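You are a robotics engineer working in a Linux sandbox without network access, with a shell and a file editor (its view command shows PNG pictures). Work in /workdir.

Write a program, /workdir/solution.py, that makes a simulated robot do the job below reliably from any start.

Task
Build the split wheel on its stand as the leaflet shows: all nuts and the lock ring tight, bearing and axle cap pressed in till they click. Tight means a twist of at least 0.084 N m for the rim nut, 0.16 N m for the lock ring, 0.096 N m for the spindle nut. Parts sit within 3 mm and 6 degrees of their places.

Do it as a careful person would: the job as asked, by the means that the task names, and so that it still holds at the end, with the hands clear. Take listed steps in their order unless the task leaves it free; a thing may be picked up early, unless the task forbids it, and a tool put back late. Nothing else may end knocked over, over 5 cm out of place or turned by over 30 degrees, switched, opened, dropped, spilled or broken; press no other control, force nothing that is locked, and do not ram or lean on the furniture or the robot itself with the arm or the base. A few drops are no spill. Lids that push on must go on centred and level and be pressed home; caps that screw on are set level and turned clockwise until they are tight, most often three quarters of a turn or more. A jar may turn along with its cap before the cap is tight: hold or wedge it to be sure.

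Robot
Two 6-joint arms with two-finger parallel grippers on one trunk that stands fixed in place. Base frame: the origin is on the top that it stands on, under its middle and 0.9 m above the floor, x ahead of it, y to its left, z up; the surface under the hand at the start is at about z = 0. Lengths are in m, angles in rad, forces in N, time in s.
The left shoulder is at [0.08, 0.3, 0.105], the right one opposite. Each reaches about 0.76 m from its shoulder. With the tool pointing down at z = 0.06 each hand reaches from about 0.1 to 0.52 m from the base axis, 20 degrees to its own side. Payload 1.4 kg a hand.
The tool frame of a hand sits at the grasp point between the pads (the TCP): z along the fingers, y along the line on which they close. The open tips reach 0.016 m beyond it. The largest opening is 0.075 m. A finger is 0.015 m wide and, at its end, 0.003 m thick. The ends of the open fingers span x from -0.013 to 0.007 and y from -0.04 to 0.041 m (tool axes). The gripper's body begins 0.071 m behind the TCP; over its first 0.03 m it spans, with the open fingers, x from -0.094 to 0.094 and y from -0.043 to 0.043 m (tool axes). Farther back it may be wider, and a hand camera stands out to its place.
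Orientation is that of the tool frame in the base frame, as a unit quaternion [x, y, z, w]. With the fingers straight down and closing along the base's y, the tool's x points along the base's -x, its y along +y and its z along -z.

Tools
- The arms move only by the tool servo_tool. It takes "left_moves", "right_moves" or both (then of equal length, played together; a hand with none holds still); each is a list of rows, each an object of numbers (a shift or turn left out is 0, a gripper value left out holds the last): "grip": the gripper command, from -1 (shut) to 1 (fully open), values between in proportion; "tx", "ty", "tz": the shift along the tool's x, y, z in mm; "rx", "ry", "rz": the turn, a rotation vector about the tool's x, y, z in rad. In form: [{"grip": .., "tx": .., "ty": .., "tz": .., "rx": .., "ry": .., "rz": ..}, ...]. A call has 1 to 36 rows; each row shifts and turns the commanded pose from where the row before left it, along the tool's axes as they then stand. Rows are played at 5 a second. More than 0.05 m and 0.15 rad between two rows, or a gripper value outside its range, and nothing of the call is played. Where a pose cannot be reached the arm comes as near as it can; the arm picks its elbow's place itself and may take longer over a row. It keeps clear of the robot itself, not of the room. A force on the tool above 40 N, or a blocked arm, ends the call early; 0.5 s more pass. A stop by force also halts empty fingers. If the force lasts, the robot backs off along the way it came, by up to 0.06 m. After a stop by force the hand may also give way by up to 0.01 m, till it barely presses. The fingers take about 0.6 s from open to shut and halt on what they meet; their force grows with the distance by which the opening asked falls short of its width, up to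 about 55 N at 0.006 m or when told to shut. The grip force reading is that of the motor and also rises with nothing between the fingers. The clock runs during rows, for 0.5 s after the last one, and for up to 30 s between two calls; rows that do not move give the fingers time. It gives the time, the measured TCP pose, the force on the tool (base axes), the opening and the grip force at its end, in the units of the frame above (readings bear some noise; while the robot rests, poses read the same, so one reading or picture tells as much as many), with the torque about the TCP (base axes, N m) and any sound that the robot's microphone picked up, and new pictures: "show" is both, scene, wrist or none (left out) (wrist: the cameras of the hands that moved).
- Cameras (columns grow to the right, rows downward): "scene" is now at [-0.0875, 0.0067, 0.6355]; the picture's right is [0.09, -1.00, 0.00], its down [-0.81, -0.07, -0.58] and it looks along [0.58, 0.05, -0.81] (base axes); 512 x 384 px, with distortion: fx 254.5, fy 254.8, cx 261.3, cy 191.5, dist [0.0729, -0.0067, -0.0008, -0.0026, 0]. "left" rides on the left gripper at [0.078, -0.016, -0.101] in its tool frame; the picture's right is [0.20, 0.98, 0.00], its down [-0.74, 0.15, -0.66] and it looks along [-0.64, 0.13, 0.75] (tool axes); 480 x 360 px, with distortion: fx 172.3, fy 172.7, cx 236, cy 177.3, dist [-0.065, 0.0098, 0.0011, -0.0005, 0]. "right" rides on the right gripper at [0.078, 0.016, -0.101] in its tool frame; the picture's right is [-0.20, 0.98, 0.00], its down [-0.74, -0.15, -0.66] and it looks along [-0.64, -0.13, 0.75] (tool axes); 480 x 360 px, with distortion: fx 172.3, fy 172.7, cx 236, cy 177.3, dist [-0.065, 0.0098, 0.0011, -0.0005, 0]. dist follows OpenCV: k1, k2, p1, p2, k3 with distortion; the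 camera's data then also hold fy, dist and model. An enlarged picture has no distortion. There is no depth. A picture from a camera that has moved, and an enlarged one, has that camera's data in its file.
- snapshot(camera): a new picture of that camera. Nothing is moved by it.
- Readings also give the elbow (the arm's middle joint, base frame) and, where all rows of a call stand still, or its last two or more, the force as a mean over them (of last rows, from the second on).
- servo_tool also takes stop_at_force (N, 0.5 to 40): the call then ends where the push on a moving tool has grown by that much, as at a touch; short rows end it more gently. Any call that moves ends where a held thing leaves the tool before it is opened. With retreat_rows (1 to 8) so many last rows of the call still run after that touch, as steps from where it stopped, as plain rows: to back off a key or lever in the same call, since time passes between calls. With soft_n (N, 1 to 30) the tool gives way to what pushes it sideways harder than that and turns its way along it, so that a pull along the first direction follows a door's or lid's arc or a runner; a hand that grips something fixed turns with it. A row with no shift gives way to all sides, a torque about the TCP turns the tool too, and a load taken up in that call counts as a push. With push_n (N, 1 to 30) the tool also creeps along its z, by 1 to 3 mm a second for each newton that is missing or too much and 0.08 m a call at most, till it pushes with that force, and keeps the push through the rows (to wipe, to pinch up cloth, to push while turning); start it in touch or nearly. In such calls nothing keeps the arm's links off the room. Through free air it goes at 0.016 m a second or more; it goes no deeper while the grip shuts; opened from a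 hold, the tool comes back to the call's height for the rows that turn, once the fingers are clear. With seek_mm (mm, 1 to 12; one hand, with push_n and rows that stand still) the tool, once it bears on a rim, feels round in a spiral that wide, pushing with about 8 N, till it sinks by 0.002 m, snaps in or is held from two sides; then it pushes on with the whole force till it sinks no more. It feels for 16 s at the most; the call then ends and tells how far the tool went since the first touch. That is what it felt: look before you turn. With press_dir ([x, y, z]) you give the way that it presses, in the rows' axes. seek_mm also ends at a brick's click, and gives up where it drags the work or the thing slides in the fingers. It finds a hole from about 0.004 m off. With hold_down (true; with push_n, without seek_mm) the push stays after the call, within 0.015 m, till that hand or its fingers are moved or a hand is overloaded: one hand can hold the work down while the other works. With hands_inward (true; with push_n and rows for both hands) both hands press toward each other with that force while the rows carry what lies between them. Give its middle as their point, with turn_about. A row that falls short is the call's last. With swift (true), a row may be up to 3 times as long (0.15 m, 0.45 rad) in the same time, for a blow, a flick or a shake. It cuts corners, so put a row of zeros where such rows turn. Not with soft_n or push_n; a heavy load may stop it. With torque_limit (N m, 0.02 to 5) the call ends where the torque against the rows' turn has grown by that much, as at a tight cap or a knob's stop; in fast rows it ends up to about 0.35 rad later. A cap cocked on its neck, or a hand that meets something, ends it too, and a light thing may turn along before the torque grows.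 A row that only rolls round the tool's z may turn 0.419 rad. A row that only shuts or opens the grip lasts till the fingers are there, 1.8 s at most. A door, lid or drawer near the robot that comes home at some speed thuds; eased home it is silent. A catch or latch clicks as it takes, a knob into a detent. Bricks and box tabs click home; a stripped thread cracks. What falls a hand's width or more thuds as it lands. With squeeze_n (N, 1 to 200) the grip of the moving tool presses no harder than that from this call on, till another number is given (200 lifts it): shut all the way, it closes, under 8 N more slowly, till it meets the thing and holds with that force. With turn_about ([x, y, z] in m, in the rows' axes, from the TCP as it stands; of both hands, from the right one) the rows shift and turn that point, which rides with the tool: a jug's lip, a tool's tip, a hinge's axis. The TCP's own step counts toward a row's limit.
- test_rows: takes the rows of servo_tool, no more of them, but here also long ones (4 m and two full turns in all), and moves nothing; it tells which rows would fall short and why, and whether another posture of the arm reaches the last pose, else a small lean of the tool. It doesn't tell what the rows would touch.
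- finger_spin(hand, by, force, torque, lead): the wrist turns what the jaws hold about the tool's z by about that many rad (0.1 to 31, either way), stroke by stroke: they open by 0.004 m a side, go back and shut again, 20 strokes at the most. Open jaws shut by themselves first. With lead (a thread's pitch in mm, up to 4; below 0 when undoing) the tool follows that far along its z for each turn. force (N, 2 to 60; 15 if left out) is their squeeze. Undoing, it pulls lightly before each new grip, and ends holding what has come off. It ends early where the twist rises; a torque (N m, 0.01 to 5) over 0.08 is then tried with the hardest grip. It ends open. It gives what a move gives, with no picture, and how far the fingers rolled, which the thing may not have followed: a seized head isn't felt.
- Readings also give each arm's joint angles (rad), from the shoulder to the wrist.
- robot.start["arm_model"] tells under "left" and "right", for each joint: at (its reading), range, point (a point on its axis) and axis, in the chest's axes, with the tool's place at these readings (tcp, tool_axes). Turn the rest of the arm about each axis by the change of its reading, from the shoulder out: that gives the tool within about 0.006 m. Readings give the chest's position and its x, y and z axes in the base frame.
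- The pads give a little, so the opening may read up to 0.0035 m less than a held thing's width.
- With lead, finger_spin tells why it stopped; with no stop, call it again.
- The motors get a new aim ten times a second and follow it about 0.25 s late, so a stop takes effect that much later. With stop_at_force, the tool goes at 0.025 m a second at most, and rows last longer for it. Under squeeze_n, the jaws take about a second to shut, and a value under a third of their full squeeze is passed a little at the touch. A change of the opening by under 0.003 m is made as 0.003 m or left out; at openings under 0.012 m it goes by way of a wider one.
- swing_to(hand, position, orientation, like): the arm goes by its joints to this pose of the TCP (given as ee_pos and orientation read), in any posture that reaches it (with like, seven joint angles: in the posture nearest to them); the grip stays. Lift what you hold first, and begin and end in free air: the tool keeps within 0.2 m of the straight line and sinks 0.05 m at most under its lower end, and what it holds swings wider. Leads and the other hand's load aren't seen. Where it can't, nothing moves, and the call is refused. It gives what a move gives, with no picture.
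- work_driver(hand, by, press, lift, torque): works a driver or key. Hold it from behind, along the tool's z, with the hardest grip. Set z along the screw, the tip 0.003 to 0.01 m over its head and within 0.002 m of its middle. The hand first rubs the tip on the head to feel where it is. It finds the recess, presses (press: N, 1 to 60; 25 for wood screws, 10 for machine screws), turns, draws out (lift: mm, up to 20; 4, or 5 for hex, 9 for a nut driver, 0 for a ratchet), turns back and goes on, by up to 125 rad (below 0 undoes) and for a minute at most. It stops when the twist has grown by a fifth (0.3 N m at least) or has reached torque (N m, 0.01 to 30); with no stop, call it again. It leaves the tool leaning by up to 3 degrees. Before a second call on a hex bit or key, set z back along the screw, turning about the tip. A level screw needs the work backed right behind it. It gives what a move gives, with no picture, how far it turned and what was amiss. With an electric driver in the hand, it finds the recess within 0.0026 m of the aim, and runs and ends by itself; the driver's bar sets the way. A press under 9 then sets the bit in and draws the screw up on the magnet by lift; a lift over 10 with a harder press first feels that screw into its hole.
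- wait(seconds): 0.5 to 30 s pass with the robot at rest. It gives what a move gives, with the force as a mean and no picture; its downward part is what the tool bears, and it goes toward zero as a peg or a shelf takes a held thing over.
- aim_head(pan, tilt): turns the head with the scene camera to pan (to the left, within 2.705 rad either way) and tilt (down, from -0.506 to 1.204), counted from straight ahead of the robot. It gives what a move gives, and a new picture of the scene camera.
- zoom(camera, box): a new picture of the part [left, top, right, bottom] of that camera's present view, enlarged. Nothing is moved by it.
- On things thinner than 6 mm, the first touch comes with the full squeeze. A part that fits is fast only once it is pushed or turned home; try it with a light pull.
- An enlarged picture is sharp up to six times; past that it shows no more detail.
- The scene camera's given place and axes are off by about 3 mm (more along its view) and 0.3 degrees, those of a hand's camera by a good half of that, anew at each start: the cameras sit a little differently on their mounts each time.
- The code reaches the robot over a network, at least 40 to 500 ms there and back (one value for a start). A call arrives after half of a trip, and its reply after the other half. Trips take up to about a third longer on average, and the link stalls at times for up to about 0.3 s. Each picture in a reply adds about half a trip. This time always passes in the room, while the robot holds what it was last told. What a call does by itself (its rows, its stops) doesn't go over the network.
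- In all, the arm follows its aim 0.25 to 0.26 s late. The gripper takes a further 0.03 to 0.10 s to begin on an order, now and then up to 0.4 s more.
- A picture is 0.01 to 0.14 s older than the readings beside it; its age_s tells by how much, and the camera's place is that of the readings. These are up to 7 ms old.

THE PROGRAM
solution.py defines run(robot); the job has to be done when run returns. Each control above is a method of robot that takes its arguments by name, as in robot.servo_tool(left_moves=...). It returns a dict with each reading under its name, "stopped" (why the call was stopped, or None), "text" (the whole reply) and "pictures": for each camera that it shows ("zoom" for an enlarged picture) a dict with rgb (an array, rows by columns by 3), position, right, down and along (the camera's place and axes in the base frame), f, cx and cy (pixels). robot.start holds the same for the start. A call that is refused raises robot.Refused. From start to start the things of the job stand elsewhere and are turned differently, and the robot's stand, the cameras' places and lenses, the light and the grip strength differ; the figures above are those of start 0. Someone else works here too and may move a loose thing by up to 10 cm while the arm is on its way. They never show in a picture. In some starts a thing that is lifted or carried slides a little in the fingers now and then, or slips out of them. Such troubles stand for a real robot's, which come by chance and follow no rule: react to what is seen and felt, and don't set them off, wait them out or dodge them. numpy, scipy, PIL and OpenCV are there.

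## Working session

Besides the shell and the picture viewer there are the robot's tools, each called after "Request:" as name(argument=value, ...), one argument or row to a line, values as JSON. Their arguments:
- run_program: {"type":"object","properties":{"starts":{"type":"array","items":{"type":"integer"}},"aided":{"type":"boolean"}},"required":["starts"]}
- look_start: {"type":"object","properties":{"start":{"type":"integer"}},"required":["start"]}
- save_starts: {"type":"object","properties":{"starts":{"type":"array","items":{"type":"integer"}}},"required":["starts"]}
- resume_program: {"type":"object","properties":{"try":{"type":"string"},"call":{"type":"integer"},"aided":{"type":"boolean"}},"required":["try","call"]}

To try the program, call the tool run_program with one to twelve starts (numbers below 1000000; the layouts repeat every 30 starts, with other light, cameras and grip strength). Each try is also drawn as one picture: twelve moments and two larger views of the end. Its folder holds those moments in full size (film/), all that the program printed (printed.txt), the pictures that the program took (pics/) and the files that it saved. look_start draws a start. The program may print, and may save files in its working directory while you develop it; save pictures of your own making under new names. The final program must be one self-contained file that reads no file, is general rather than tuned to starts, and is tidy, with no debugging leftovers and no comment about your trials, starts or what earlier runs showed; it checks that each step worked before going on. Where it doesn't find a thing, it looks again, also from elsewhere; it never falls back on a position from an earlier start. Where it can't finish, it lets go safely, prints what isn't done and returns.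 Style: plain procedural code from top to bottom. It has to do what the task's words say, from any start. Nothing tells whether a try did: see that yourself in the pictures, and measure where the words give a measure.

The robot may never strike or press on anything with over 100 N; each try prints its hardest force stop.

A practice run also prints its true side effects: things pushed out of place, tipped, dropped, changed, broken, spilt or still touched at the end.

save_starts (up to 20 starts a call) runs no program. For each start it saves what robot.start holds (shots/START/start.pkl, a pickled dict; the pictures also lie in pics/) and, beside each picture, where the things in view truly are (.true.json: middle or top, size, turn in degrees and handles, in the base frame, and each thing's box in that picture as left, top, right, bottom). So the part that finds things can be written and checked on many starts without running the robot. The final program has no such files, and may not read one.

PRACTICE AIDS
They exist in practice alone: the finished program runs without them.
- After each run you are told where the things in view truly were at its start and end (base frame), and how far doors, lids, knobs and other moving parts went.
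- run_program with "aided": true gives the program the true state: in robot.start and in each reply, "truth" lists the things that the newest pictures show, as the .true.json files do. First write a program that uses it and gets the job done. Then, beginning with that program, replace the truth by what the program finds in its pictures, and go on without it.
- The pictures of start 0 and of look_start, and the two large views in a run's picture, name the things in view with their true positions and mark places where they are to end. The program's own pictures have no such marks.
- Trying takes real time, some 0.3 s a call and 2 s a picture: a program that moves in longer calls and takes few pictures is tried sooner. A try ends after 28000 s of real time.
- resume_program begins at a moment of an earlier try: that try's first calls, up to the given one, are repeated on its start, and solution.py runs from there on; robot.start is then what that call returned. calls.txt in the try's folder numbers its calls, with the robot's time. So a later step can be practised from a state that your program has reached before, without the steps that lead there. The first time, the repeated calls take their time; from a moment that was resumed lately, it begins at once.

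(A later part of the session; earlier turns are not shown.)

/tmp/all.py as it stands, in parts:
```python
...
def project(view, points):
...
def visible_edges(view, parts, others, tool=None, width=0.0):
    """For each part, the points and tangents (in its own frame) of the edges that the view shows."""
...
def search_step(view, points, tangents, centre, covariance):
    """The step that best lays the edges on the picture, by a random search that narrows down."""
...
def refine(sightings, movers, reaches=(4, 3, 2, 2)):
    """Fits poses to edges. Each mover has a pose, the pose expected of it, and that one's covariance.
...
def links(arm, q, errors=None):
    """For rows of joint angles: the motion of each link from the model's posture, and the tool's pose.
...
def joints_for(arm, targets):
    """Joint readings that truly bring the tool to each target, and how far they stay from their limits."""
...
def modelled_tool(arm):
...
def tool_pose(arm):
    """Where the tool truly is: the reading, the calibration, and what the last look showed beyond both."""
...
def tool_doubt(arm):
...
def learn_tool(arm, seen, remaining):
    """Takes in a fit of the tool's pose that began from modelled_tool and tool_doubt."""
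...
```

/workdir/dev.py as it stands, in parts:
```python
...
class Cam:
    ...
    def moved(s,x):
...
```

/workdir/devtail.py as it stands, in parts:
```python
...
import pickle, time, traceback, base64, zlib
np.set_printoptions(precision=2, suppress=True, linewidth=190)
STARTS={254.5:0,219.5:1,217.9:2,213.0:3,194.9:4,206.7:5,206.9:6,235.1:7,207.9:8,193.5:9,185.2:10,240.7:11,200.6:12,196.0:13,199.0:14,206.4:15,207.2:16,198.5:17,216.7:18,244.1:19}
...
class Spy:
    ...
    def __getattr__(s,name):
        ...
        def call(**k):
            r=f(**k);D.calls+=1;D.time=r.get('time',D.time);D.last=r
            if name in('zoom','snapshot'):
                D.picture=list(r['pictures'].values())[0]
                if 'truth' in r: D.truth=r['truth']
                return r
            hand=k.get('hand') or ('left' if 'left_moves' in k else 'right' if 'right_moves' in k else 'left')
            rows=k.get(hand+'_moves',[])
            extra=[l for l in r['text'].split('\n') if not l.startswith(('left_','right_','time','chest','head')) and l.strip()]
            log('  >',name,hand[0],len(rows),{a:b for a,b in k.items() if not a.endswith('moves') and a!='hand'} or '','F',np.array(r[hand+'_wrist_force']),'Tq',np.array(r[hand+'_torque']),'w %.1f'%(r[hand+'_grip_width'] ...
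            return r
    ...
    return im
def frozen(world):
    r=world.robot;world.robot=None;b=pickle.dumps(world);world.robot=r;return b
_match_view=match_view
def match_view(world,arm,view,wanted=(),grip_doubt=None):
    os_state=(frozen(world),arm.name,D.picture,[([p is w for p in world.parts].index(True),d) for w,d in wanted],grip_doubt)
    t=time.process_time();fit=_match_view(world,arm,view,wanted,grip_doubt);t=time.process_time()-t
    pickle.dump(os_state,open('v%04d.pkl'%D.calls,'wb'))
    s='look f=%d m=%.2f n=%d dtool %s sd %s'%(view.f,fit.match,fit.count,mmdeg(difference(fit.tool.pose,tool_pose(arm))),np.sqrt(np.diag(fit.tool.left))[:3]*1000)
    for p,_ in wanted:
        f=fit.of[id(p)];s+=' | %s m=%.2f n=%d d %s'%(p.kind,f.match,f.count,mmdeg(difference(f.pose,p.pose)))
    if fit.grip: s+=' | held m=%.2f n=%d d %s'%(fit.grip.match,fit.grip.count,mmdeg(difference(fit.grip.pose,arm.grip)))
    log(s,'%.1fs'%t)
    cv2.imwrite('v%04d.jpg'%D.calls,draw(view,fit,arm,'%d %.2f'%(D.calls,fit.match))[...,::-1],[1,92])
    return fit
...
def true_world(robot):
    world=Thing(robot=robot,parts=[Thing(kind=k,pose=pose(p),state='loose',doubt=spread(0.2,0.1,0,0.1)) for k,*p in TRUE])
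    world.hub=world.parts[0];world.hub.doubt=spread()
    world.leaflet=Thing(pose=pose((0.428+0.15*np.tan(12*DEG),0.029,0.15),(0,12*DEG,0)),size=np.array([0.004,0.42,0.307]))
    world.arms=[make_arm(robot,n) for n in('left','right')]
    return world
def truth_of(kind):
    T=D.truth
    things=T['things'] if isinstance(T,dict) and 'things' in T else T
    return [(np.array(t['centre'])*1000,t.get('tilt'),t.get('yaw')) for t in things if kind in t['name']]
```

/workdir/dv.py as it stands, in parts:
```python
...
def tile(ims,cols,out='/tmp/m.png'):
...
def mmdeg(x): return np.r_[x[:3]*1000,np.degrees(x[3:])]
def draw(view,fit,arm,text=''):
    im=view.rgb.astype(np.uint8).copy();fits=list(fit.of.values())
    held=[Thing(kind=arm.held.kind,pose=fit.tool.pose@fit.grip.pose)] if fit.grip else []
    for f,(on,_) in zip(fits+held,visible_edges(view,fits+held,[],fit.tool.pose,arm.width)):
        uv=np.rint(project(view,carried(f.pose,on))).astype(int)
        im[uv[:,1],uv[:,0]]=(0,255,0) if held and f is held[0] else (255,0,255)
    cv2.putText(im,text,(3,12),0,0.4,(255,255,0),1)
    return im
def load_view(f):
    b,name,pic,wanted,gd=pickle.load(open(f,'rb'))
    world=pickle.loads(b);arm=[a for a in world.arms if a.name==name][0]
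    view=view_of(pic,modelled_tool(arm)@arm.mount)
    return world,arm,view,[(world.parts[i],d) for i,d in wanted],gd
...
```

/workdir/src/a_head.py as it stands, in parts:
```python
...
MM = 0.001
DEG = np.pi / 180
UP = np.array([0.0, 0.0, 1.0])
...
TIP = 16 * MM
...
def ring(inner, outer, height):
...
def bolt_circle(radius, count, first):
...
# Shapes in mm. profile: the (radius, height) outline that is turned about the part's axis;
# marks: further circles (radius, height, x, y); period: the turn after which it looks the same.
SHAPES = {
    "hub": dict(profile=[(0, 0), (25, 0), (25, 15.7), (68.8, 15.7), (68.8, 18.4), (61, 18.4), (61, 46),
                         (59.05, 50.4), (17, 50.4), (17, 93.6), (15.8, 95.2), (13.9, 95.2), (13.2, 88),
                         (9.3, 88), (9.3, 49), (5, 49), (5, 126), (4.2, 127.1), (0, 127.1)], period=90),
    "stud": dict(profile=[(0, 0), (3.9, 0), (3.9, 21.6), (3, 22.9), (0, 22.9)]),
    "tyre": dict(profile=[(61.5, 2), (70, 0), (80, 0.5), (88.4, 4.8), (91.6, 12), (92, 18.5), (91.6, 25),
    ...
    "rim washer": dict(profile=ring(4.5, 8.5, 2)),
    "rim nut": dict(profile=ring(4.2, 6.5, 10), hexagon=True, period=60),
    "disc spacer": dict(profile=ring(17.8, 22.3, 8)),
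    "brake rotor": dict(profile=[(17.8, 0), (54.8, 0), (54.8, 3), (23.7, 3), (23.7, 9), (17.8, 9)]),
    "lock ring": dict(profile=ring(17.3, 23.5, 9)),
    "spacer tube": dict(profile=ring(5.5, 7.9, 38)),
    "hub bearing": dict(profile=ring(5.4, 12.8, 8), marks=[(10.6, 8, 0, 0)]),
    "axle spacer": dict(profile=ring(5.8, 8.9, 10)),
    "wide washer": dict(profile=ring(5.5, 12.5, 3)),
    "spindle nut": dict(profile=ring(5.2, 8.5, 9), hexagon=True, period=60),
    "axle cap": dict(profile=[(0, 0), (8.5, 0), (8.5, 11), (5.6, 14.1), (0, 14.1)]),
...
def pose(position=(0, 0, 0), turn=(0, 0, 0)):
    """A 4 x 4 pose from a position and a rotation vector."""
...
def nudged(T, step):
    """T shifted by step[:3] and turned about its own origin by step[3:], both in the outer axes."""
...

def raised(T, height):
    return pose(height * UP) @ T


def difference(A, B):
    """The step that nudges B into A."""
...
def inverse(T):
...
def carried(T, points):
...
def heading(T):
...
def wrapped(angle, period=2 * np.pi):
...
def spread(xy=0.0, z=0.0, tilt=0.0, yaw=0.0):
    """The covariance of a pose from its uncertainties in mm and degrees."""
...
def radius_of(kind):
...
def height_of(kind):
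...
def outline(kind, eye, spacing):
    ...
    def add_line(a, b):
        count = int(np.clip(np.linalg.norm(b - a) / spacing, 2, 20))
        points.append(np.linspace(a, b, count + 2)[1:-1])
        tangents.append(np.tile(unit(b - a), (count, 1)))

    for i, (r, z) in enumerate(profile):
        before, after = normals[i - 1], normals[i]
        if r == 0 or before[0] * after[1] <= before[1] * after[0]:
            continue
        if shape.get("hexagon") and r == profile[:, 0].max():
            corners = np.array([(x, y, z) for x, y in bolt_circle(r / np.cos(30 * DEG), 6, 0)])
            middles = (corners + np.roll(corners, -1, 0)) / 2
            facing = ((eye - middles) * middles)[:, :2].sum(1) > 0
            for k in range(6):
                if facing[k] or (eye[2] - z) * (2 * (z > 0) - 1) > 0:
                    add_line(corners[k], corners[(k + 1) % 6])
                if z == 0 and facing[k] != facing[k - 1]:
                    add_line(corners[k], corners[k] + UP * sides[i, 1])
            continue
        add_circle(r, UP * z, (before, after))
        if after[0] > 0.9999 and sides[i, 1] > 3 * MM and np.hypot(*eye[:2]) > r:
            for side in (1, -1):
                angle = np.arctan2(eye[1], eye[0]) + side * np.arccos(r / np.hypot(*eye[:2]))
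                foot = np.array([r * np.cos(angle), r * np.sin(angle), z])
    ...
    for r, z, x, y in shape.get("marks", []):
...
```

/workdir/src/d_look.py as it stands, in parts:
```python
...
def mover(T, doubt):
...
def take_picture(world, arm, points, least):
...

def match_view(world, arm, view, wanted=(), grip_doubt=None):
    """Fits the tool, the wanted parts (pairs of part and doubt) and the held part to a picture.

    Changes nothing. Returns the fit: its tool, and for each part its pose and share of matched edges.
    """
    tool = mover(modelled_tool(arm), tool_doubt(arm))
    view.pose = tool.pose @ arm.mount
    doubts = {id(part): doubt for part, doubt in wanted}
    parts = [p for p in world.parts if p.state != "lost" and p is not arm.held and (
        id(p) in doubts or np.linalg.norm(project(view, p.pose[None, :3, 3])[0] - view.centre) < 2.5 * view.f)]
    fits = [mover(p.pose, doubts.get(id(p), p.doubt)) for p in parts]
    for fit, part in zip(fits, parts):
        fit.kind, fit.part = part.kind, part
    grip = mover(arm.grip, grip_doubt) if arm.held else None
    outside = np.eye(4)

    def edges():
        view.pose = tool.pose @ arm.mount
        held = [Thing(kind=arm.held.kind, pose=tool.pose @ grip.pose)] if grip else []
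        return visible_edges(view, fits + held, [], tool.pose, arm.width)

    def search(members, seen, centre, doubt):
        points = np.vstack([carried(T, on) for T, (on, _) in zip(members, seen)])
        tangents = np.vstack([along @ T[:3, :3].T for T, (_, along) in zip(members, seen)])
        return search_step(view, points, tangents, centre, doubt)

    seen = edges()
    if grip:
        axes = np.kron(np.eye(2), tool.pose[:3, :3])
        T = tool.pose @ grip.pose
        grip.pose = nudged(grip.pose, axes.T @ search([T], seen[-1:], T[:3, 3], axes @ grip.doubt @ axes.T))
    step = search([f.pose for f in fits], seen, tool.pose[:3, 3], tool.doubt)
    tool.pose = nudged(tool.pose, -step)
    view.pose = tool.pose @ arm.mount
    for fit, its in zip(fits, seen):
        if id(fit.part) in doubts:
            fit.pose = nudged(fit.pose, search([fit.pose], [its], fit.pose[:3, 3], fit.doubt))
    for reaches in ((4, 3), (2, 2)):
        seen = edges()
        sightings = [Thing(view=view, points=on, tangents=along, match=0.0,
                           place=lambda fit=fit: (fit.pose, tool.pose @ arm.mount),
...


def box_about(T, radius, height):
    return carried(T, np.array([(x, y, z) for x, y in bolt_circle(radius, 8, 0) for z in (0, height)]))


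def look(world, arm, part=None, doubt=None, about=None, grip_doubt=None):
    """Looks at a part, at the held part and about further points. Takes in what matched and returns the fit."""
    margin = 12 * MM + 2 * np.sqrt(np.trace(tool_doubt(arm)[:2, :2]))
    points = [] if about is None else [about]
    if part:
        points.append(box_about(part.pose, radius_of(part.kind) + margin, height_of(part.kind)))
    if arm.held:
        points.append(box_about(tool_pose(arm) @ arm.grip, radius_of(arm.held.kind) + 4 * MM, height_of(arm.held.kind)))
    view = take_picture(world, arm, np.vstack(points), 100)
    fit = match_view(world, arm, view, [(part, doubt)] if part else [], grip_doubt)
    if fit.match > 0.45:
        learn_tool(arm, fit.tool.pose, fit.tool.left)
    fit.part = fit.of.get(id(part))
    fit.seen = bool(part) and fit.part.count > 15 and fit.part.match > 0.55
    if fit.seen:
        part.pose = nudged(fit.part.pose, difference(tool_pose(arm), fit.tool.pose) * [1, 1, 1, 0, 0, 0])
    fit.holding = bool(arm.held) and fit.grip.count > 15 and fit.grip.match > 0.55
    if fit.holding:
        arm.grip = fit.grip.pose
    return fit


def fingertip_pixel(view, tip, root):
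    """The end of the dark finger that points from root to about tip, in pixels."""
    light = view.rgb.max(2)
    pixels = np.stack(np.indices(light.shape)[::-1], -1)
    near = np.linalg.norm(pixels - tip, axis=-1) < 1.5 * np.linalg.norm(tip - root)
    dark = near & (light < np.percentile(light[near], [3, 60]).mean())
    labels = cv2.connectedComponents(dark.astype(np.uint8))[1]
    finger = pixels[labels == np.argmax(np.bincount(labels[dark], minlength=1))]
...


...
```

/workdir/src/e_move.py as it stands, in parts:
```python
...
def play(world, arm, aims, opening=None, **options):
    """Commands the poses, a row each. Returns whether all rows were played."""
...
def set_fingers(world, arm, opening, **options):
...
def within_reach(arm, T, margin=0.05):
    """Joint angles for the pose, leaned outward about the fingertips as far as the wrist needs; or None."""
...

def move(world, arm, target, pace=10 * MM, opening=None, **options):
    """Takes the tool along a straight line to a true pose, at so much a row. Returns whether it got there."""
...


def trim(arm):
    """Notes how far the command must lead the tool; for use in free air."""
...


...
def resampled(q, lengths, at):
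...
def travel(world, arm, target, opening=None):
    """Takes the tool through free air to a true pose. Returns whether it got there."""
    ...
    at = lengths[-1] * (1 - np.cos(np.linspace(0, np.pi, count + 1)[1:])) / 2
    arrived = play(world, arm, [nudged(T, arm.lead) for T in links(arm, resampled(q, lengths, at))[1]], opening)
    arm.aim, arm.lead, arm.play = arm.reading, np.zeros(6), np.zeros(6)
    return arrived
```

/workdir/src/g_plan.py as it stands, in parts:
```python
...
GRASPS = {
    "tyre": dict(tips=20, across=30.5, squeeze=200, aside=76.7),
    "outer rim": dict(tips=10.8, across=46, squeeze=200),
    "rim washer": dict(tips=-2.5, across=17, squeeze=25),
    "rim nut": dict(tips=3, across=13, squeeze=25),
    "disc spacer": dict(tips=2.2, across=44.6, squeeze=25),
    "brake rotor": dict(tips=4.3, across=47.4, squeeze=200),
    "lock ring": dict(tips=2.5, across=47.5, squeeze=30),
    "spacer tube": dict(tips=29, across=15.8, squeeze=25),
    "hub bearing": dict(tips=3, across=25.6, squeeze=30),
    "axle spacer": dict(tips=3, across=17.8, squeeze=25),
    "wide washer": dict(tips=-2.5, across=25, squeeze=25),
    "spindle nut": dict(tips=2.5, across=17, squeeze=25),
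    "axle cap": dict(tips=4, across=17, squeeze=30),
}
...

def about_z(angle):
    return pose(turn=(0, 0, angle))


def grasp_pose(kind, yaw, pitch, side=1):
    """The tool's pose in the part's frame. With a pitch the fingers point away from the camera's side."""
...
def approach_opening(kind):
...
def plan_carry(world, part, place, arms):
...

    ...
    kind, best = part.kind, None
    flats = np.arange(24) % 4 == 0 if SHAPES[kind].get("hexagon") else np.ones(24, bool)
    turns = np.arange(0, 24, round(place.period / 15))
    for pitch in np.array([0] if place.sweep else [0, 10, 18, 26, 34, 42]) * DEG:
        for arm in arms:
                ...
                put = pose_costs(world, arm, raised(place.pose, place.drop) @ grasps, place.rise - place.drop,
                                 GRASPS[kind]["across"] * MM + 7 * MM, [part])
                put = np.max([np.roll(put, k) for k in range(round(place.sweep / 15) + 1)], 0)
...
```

View /tmp/m.png

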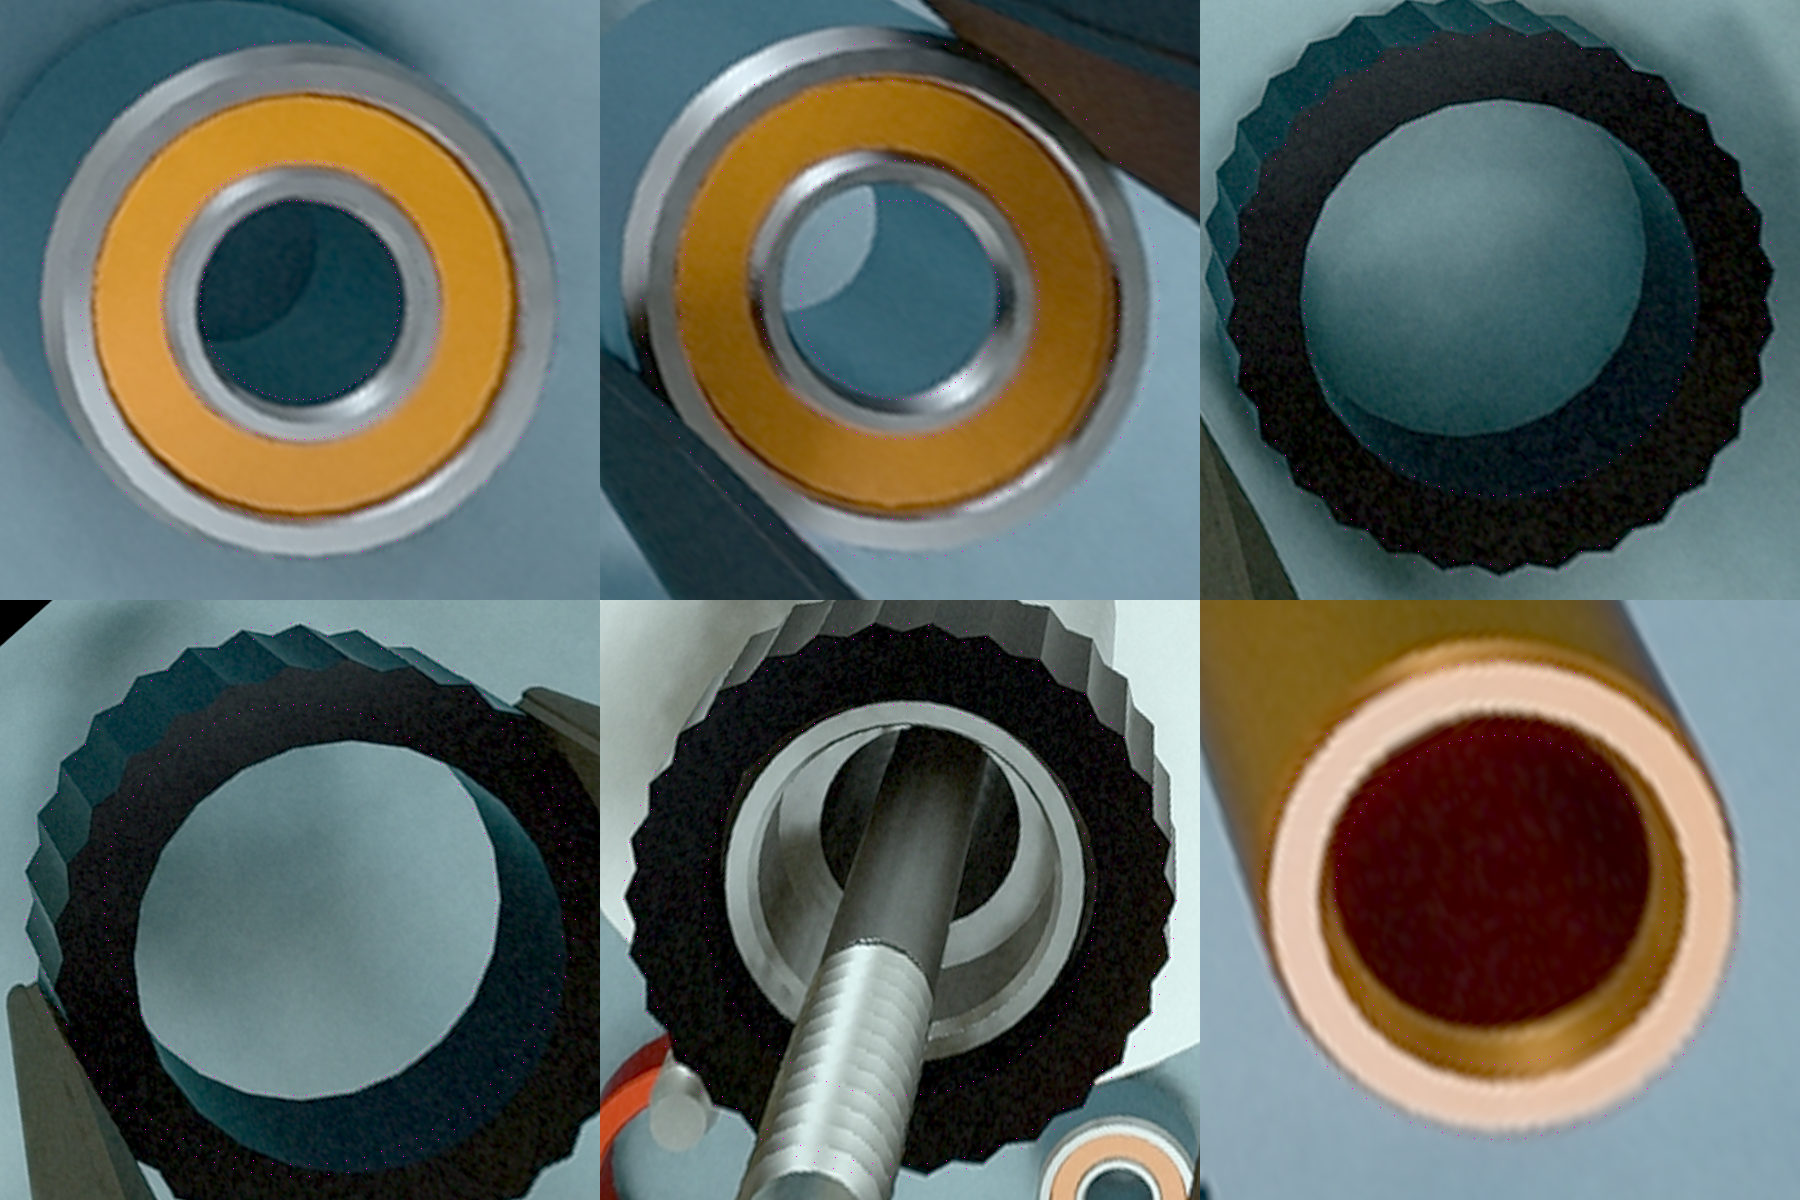

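```bash
cd /workdir && python3 - <<'EOF'
s=open('src/a_head.py').read()
s=s.replace('''# marks: further circles (radius, height, x, y); period: the turn after which it looks the same.''','''# marks: further circles (radius, height, x, y); corners: the radii of the corners of a polygon that
# stands for the outermost wall; period: the turn after which it looks the same.''')
s=s.replace('''dict(profile=ring(4.2, 6.5, 10), hexagon=True, period=60)''','''dict(profile=ring(4.2, 6.5, 10), corners=[7.5] * 6, period=60)''')
s=s.replace('''dict(profile=ring(5.2, 8.5, 9), hexagon=True, period=60)''','''dict(profile=ring(5.2, 8.5, 9), corners=[9.8] * 6, period=60)''')
s=s.replace('''"lock ring": dict(profile=ring(17.3, 23.5, 9)),''','''"lock ring": dict(profile=[(18.6, 0), (22.8, 0), (22.8, 9), (17.2, 9), (17.2, 1.8)], corners=[24, 22.8] * 30, period=12),''')
s=s.replace('''"spacer tube": dict(profile=ring(5.5, 7.9, 38)),''','''"spacer tube": dict(profile=[(5.5, 0), (7.95, 0), (7.95, 37.8), (6.2, 38), (5.5, 37)]),''')
s=s.replace('''"hub bearing": dict(profile=ring(5.4, 12.8, 8), marks=[(10.6, 8, 0, 0)]),''','''"hub bearing": dict(profile=[(5.2, 0.4), (12.9, 0.4), (12.9, 7.4), (5.2, 7.4)], marks=[(10.6, 8, 0, 0), (6.9, 8, 0, 0)]),''')
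s=s.replace('''        if shape.get("hexagon") and r == profile[:, 0].max():
            corners = np.array([(x, y, z) for x, y in bolt_circle(r / np.cos(30 * DEG), 6, 0)])
            middles = (corners + np.roll(corners, -1, 0)) / 2
            facing = ((eye - middles) * middles)[:, :2].sum(1) > 0
            for k in range(6):
                if facing[k] or (eye[2] - z) * (2 * (z > 0) - 1) > 0:
                    add_line(corners[k], corners[(k + 1) % 6])
                if z == 0 and facing[k] != facing[k - 1]:
                    add_line(corners[k], corners[k] + UP * sides[i, 1])
            continue
''','''        if "corners" in shape and r == profile[:, 0].max():
            radii = np.array(shape["corners"]) * MM
            corners = np.c_[radii[:, None] * bolt_circle(1, len(radii), 0), np.full(len(radii), z)]
            ends = np.roll(corners, -1, 0)
            facing = ((eye - corners) * np.cross(ends - corners, UP)).sum(1) > 0
            for k in range(len(radii)):
                if facing[k] or (eye[2] - z) * (2 * (z > 0) - 1) > 0:
                    add_line(corners[k], ends[k])
                if z == 0 and facing[k] != facing[k - 1] and radii[k] == radii.max():
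                    add_line(corners[k], corners[k] + UP * sides[i, 1])
            continue
''')
s=s.replace('''def raised(T, height):''','''def about_z(angle):
    return pose(turn=(0, 0, angle))


def raised(T, height):''')
open('src/a_head.py','w').write(s)

s=open('src/d_look.py').read()
old=s[s.index("def match_view("):s.index("def box_about(")]
new='''def match_view(world, arm, view, wanted=(), grip_doubt=None):
    """Fits the tool, the wheel's turn, the wanted parts (pairs of part and doubt) and the held part to a picture.

    Changes nothing. Returns the fit: these poses, and for each part its share of matched edges.
    """
    tool, wheel = mover(modelled_tool(arm), tool_doubt(arm)), mover(np.eye(4), spread(yaw=world.wheel_doubt))
    view.pose = tool.pose @ arm.mount
    doubts = {id(part): doubt for part, doubt in wanted}
    parts = [p for p in world.parts if p.state != "lost" and p is not arm.held and (
        id(p) in doubts or np.linalg.norm(project(view, p.pose[None, :3, 3])[0] - view.centre) < 2.5 * view.f)]
    fits = [mover(p.pose, doubts.get(id(p), p.doubt)) for p in parts]
    for fit, part in zip(fits, parts):
        fit.part, fit.frame = part, (wheel if part.state == "fitted" else None)
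    if arm.held:
        fits.append(mover(arm.grip, grip_doubt))
        fits[-1].part, fits[-1].frame = arm.held, tool
    hub, outside = world.hub.pose, np.eye(4)

    def frame_of(fit):
        return hub @ wheel.pose @ inverse(hub) if fit.frame is wheel else tool.pose if fit.frame is tool else outside

    def edges():
        view.pose = tool.pose @ arm.mount
        return visible_edges(view, [Thing(kind=f.part.kind, pose=frame_of(f) @ f.pose) for f in fits], [], tool.pose, arm.width)

    def search(members, moved, frame):
        """The step of the mover, given in the frame, that lays the members on the picture."""
        view.pose, axes = tool.pose @ arm.mount, np.kron(np.eye(2), frame[:3, :3])
        placed = [(frame_of(f) @ f.pose, *its) for f, its in zip(fits, seen) if any(f is m for m in members)]
        if not placed:
            return np.zeros(6)
        points = np.vstack([carried(T, on) for T, on, _ in placed])
        tangents = np.vstack([along @ T[:3, :3].T for T, _, along in placed])
        return axes.T @ search_step(view, points, tangents, (frame @ moved.pose)[:3, 3], axes @ moved.doubt @ axes.T)

    seen = edges()
    tool.pose = nudged(tool.pose, -search([f for f in fits if f.frame is not tool], tool, outside))
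    wheel.pose = nudged(wheel.pose, search([f for f in fits if f.frame is wheel], wheel, hub))
    for fit in fits:
        if id(fit.part) in doubts or fit.frame is tool:
            fit.pose = nudged(fit.pose, search([fit], fit, frame_of(fit)))
    for reaches in ((4, 3), (2, 2)):
        sightings = [Thing(view=view, points=on, tangents=along, match=0.0,
                           place=lambda fit=fit: (frame_of(fit) @ fit.pose, tool.pose @ arm.mount),
                           movers=[(fit, 1, frame_of(fit))] + [(tool, -1, outside)] * (fit.frame is not tool)
                           + [(wheel, 1, hub)] * (fit.frame is wheel)) for fit, (on, along) in zip(fits, edges())]
        refine(sightings, [tool, wheel] + fits, reaches)
    for fit, s in zip(fits, sightings):
        fit.match, fit.count, fit.placed = s.match, len(s.points), frame_of(fit) @ fit.pose
    around = [f for f in fits if f.frame is not tool]
    count = sum(f.count for f in around)
    return Thing(tool=tool, turn=hub @ wheel.pose @ inverse(hub), grip=fits[-1] if arm.held else None, count=count,
                 of={id(f.part): f for f in fits}, match=sum(f.match * f.count for f in around) / max(count, 1))


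'''
s=s.replace(old,new)
old=s[s.index("def look("):s.index("def fingertip_pixel(")]
new='''def look(world, arm, part=None, doubt=None, about=None, grip_doubt=None):
    """Looks at a part, at the held part and about further points. Takes in what matched and returns the fit."""
    margin = 12 * MM + 2 * np.sqrt(np.trace(tool_doubt(arm)[:2, :2]))
    points = [] if about is None else [about]
    if part:
        points.append(box_about(part.pose, radius_of(part.kind) + margin, height_of(part.kind)))
    if arm.held:
        points.append(box_about(tool_pose(arm) @ arm.grip, radius_of(arm.held.kind) + 4 * MM, height_of(arm.held.kind)))
    view = take_picture(world, arm, np.vstack(points), 100)
    wanted = [(part, doubt)] if part else []
    fit = match_view(world, arm, view, wanted, grip_doubt)
    if arm.held and fit.grip.match < 0.7:
        wider = match_view(world, arm, view, wanted, spread(3, 3, 6, 12 * ("period" in SHAPES[arm.held.kind])))
        fit = wider if wider.grip.match > fit.grip.match + 0.05 else fit
    if fit.match > 0.45:
        learn_tool(arm, fit.tool.pose, fit.tool.left)
        for fitted in (p for p in world.parts if p.state == "fitted"):
            fitted.pose = fit.turn @ fitted.pose
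    fit.part = fit.of.get(id(part))
    fit.seen = bool(part) and fit.part.count > 15 and fit.part.match > 0.5
    if fit.seen:
        part.pose = nudged(fit.part.placed, difference(tool_pose(arm), fit.tool.pose) * [1, 1, 1, 0, 0, 0])
    fit.holding = bool(arm.held) and fit.grip.count > 15 and fit.grip.match > 0.5
    if fit.holding:
        arm.grip = fit.grip.pose
    return fit


'''
s=s.replace(old,new)
open('src/d_look.py','w').write(s)

s=open('src/e_move.py').read()
old=s[s.index("def move(world"):s.index("def trim(")]
new='''def eased(start, end, pace):
    """Poses along a straight line, at most pace apart and ever closer toward the end."""
    step = difference(end, start)
    length = max(np.linalg.norm(step[:3]), np.linalg.norm(step[3:]) * pace / 0.1, 0.1 * MM)
    left = np.r_[0, np.cumsum(np.minimum(0.7 * MM * 2.0 ** np.arange(200), pace))]
    return [nudged(start, step * (1 - rest / length)) for rest in left[left < length][::-1]]


def aims_for(arm, q):
    return [nudged(T, arm.lead) for T in links(arm, q)[1]]


def move(world, arm, target, pace=8 * MM, opening=None, run_up=False, **options):
    """Takes the tool along a straight line to a true pose, at so much a row. Returns whether it got there.

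    A run-up first backs every joint off the same way, so that friction and play end the same each time.
    """
    target = nudged(target, -arm.play)
    q, above = within_reach(arm, target, 0.015), joints_for(arm, raised(target, 9 * MM))[0][0]
    if q is None:
        return False
    end, aims = aims_for(arm, q)[0], [arm.aim]
    if run_up:
        back = above - q
        back[[0, 4, 5]] = 0.9 * DEG
        aims += eased(arm.aim, aims_for(arm, np.clip(q + back, *(arm.limits + [0.01, -0.01]).T))[0], pace)[::2] * 1
    return play(world, arm, aims[1:] + eased(aims[-1], end, pace), opening, **options)


'''
new=new.replace("aims += eased(arm.aim, aims_for(arm, np.clip(q + back, *(arm.limits + [0.01, -0.01]).T))[0], pace)[::2] * 1","aims += eased(arm.aim, aims_for(arm, np.clip(q + back, *(arm.limits + [0.01, -0.01]).T))[0], pace)")
s=s.replace(old,new)
s=s.replace('''    arrived = play(world, arm, [nudged(T, arm.lead) for T in links(arm, resampled(q, lengths, at))[1]], opening)
    arm.aim, arm.lead, arm.play = arm.reading, np.zeros(6), np.zeros(6)
    return arrived''','''    arm.play = np.zeros(6)
    return play(world, arm, aims_for(arm, resampled(q, lengths, at)), opening)''')
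open('src/e_move.py','w').write(s)

s=open('src/g_plan.py').read()
s=s.replace('''def about_z(angle):
    return pose(turn=(0, 0, angle))


''','')
s=s.replace('SHAPES[kind].get("hexagon")','SHAPES[kind].get("period") == 60')
s=s.replace("np.array([0] if place.sweep else [0, 10, 18, 26, 34, 42])","np.array([0, 10, 16, 22] + [28, 35, 42] * (not place.sweep))")
s=s.replace('''GRASPS[kind]["across"] * MM + 7 * MM, [part])''','''GRASPS[kind]["across"] * MM + (12 if place.sweep else 7) * MM, [part])''')
for a,b in (('"rim nut": dict(tips=3,','"rim nut": dict(tips=1.5,'),('"disc spacer": dict(tips=2.2,','"disc spacer": dict(tips=1.2,'),('tips=4.3,','tips=3.7,'),('tips=10.8','tips=10'),('"lock ring": dict(tips=2.5,','"lock ring": dict(tips=1.5,'),('"hub bearing": dict(tips=3,','"hub bearing": dict(tips=2,'),('"axle spacer": dict(tips=3,','"axle spacer": dict(tips=2,'),('"spindle nut": dict(tips=2.5,','"spindle nut": dict(tips=1.5,'),('"axle cap": dict(tips=4,','"axle cap": dict(tips=2.5,')):
    assert a in s; s=s.replace(a,b)
open('src/g_plan.py','w').write(s)
EOF
cat > src/h_work.py <<'EOF'


# ---------------------------------------------------------------- picking and placing

def held_pose(arm):
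    return tool_pose(arm) @ arm.grip


def doubt_of(kind, xy, z, tilt, yaw):
    return spread(xy, z, tilt, yaw * ("period" in SHAPES[kind]))


def grasp_on(part, plan):
    """The planned grasp on the part as it now lies, with the tool turned as little as its shape allows."""
    turn = heading(plan.found) - heading(part.pose)
    if SHAPES[part.kind].get("period", 0) == 60:
        turn -= wrapped(turn, 60 * DEG)
    return part.pose @ about_z(turn) @ plan.grasp


def pick(world, part, plan):
    """Takes the part. Returns whether it is held."""
    arm, kind, plan.found = plan.arm, part.kind, part.pose
    rise = 22 * MM + max(height_of(kind) - GRASPS[kind]["tips"] * MM - 8 * MM, 0)
    if not travel(world, arm, raised(grasp_on(part, plan), rise), approach_opening(kind)):
        return False
    if not look(world, arm, part, doubt_of(kind, 3, 0.3, 0, 6)).seen:
        return False
    trim(arm)
    move(world, arm, raised(grasp_on(part, plan), rise - 14 * MM))
    if not look(world, arm, part, doubt_of(kind, 0.7, 0.3, 0, 2)).seen:
        return False
    for attempt in range(3):
        trim(arm)
        move(world, arm, grasp_on(part, plan), run_up=attempt > 0)
        if not look(world, arm, part, doubt_of(kind, 0.7, 0.3, 0, 2)).seen:
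            return False
        miss = inverse(grasp_on(part, plan))[:3, :3] @ difference(grasp_on(part, plan), tool_pose(arm))[:3]
        if (np.abs(miss) < np.array([1.2, 2, 1.2]) * MM).all():
            break
    set_fingers(world, arm, 0, squeeze_n=GRASPS[kind]["squeeze"])
    if abs(arm.width - (GRASPS[kind]["across"] - 1.5) * MM) > 3 * MM:
        return False
    arm.held, arm.grip = part, inverse(tool_pose(arm)) @ part.pose
    if "aside" not in GRASPS[kind]:
        arm.grip[1, 3] = 0
    move(world, arm, raised(tool_pose(arm), rise + 5 * MM), 6 * MM)
    trim(arm)
    return look(world, arm, grip_doubt=doubt_of(kind, 1, 0.6, 1.5, 3)).holding


def held_target(world, arm, place, height):
    """Where the held part is to be, this high over its place, with the tool turned as little as can be."""
    goal = raised(world.hub.pose @ place.local, height)
    turn = wrapped(heading(held_pose(arm)) - heading(goal))
    return goal @ about_z(turn - wrapped(turn, place.period * DEG) * (place.period > 15))


def look_at_place(world, arm, place, height):
    about = box_about(held_target(world, arm, place, height - 15 * MM), max(radius_of(arm.held.kind), 20 * MM), 15 * MM)
    return look(world, arm, about=about, grip_doubt=doubt_of(arm.held.kind, 0.5, 0.4, 0.8, 1.5))


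def line_up(world, arm, place, height, tolerance):
    """Brings the held part over its place in free air, looking till it is there. Returns whether it is held."""
    for attempt in range(5):
        if not look_at_place(world, arm, place, height).holding:
            return False
        target = held_target(world, arm, place, height)
        miss = difference(target, held_pose(arm))
        if np.hypot(miss[0], miss[1]) < tolerance and abs(miss[2]) < 2 * MM and np.abs(miss[3:]).max() < tolerance * 30:
            break
        trim(arm)
        move(world, arm, target @ inverse(arm.grip), run_up=miss[2] > -8 * MM)
    return True


def let_go(world, arm, clear):
    """Opens the fingers a little and lifts their tips to the given height."""
    part = arm.held
    part.pose, arm.held, arm.lead = held_pose(arm), None, np.zeros(6)
    T = tool_pose(arm)
    move(world, arm, T, opening=GRASPS[part.kind]["across"] * MM + 7 * MM)
    move(world, arm, raised(T, max(clear + TIP - T[2, 3], 8 * MM)))
EOF
python3 - <<'EOF'
s=open('/workdir/devtail.py').read()
old=s[s.index("def draw(view"):s.index("def frozen(")]
new='''def draw(view,fit,arm,text=''):
    im=view.rgb.astype(np.uint8).copy();fits=list(fit.of.values())
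    for f,(on,_) in zip(fits,visible_edges(view,[Thing(kind=f.part.kind,pose=f.placed) for f in fits],[],fit.tool.pose,arm.width)):
        uv=np.rint(project(view,carried(f.placed,on))).astype(int)
        im[uv[:,1],uv[:,0]]=(0,255,0) if f is fit.grip else (255,0,255)
    cv2.putText(im,text,(3,24),0,0.4,(255,255,0),1)
    return im
'''
s=s.replace(old,new)
s=s.replace("""s='look f=%d m=%.2f n=%d dtool %s sd %s'%(view.f,fit.match,fit.count,mmdeg(difference(fit.tool.pose,tool_pose(arm))),np.sqrt(np.diag(fit.tool.left))[:3]*1000)""","""s='look m=%.2f n=%d dtool %s wheel %.1f'%(fit.match,fit.count,mmdeg(difference(fit.tool.pose,tool_pose(arm))),heading(fit.turn@world.hub.pose)/DEG)""")
s=s.replace("world.hub=world.parts[0];world.hub.doubt=spread()","world.hub=world.parts[0];world.hub.doubt=spread();world.hub.state='fitted';world.wheel_doubt=0.7")
s=s.replace("np.set_printoptions(precision=2, suppress=True, linewidth=190)","np.set_printoptions(precision=2, suppress=True, linewidth=190, formatter={'float':lambda v:'%.2f'%v if abs(v)<0.995 else '%.1f'%v})")
s=s.replace("""'chest','head')) and l.strip()]""","""'chest','head','left joints','right joints')) and l.strip()]""")
s=s.replace("return [(np.array(t['centre'])*1000,t.get('tilt'),t.get('yaw')) for t in things if kind in t['name']]","return [([round(v*1000) for v in t['centre']],t.get('tilt'),t.get('yaw')) for t in things if kind in t['name'] and t['centre'][2]>0.021]")
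open('/workdir/devtail.py','w').write(s)
d=open('/workdir/dv.py').read()
d=d.replace(d[d.index("def draw(view"):d.index("def load_view(")],new)
d=d.replace("    world=pickle.loads(b);","    world=pickle.loads(b);world.__dict__.setdefault('wheel_doubt',0.7);")
open('/workdir/dv.py','w').write(d)
EOF
cat > /tmp/t6.py <<'EOF'
exec(open('/workdir/dv.py').read())
ims=[]
for f in ['009_start2/v0049','009_start2/v0053','009_start2/v0059','009_start3/v0049','009_start3/v0057','009_start3/v0075','009_start2/v0010','009_start2/v0020','009_start0/v0060']:
    world,arm,view,wanted,gd=load_view(f'/workdir/runs/{f}.pkl')
    world.hub.state='fitted'
    if 'start3' in f:
        wanted=[(p,d+spread(yaw=6)) for p,d in wanted]
        if gd is not None: gd=gd+spread(yaw=6)
    if f.endswith('60'): gd=spread(3,3,6,12)
    t=time.time();fit=match_view(world,arm,view,wanted,gd)
    g=fit.grip or fit.of[id(wanted[0][0])]
    print(f,'%.2f %.2f'%(fit.match,g.match),g.count,mmdeg(difference(g.pose,g.expected)),'%.1fs'%(time.time()-t))
    ims.append(draw(view,fit,arm))
tile(ims,3)
EOF
python3 /tmp/t6.py
```

```text
009_start2/v0049 0.77 0.78 359 [-0.31  0.31  0.2   0.    0.    0.  ] 0.4s
009_start2/v0053 0.75 0.73 407 [-0.16 -0.29  0.22  0.    0.    0.  ] 0.3s
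009_start2/v0059 0.85 0.74 343 [-0.25  0.12  0.22  0.12 -1.02 -0.  ] 0.3s
009_start3/v0049 0.80 0.82 427 [0.04 0.33 0.09 0.   0.   6.03] 0.4s
009_start3/v0057 0.82 0.84 504 [ 0.05  0.08 -1.11  0.16 -0.33 -5.99] 0.3s
009_start3/v0075 0.83 0.81 472 [-0.06  0.16 -0.75  0.05  0.35 -0.63] 0.5s
009_start2/v0010 0.91 0.90 175 [-0.68  0.07 -0.13  0.    0.    0.  ] 0.2s
009_start2/v0020 0.86 0.95 150 [ 0.22  1.06  0.06 -1.24  0.05 -0.  ] 0.2s
009_start0/v0060 0.81 0.76 422 [-1.37 -0.61  4.42  2.12  0.92  0.31] 0.6s
```

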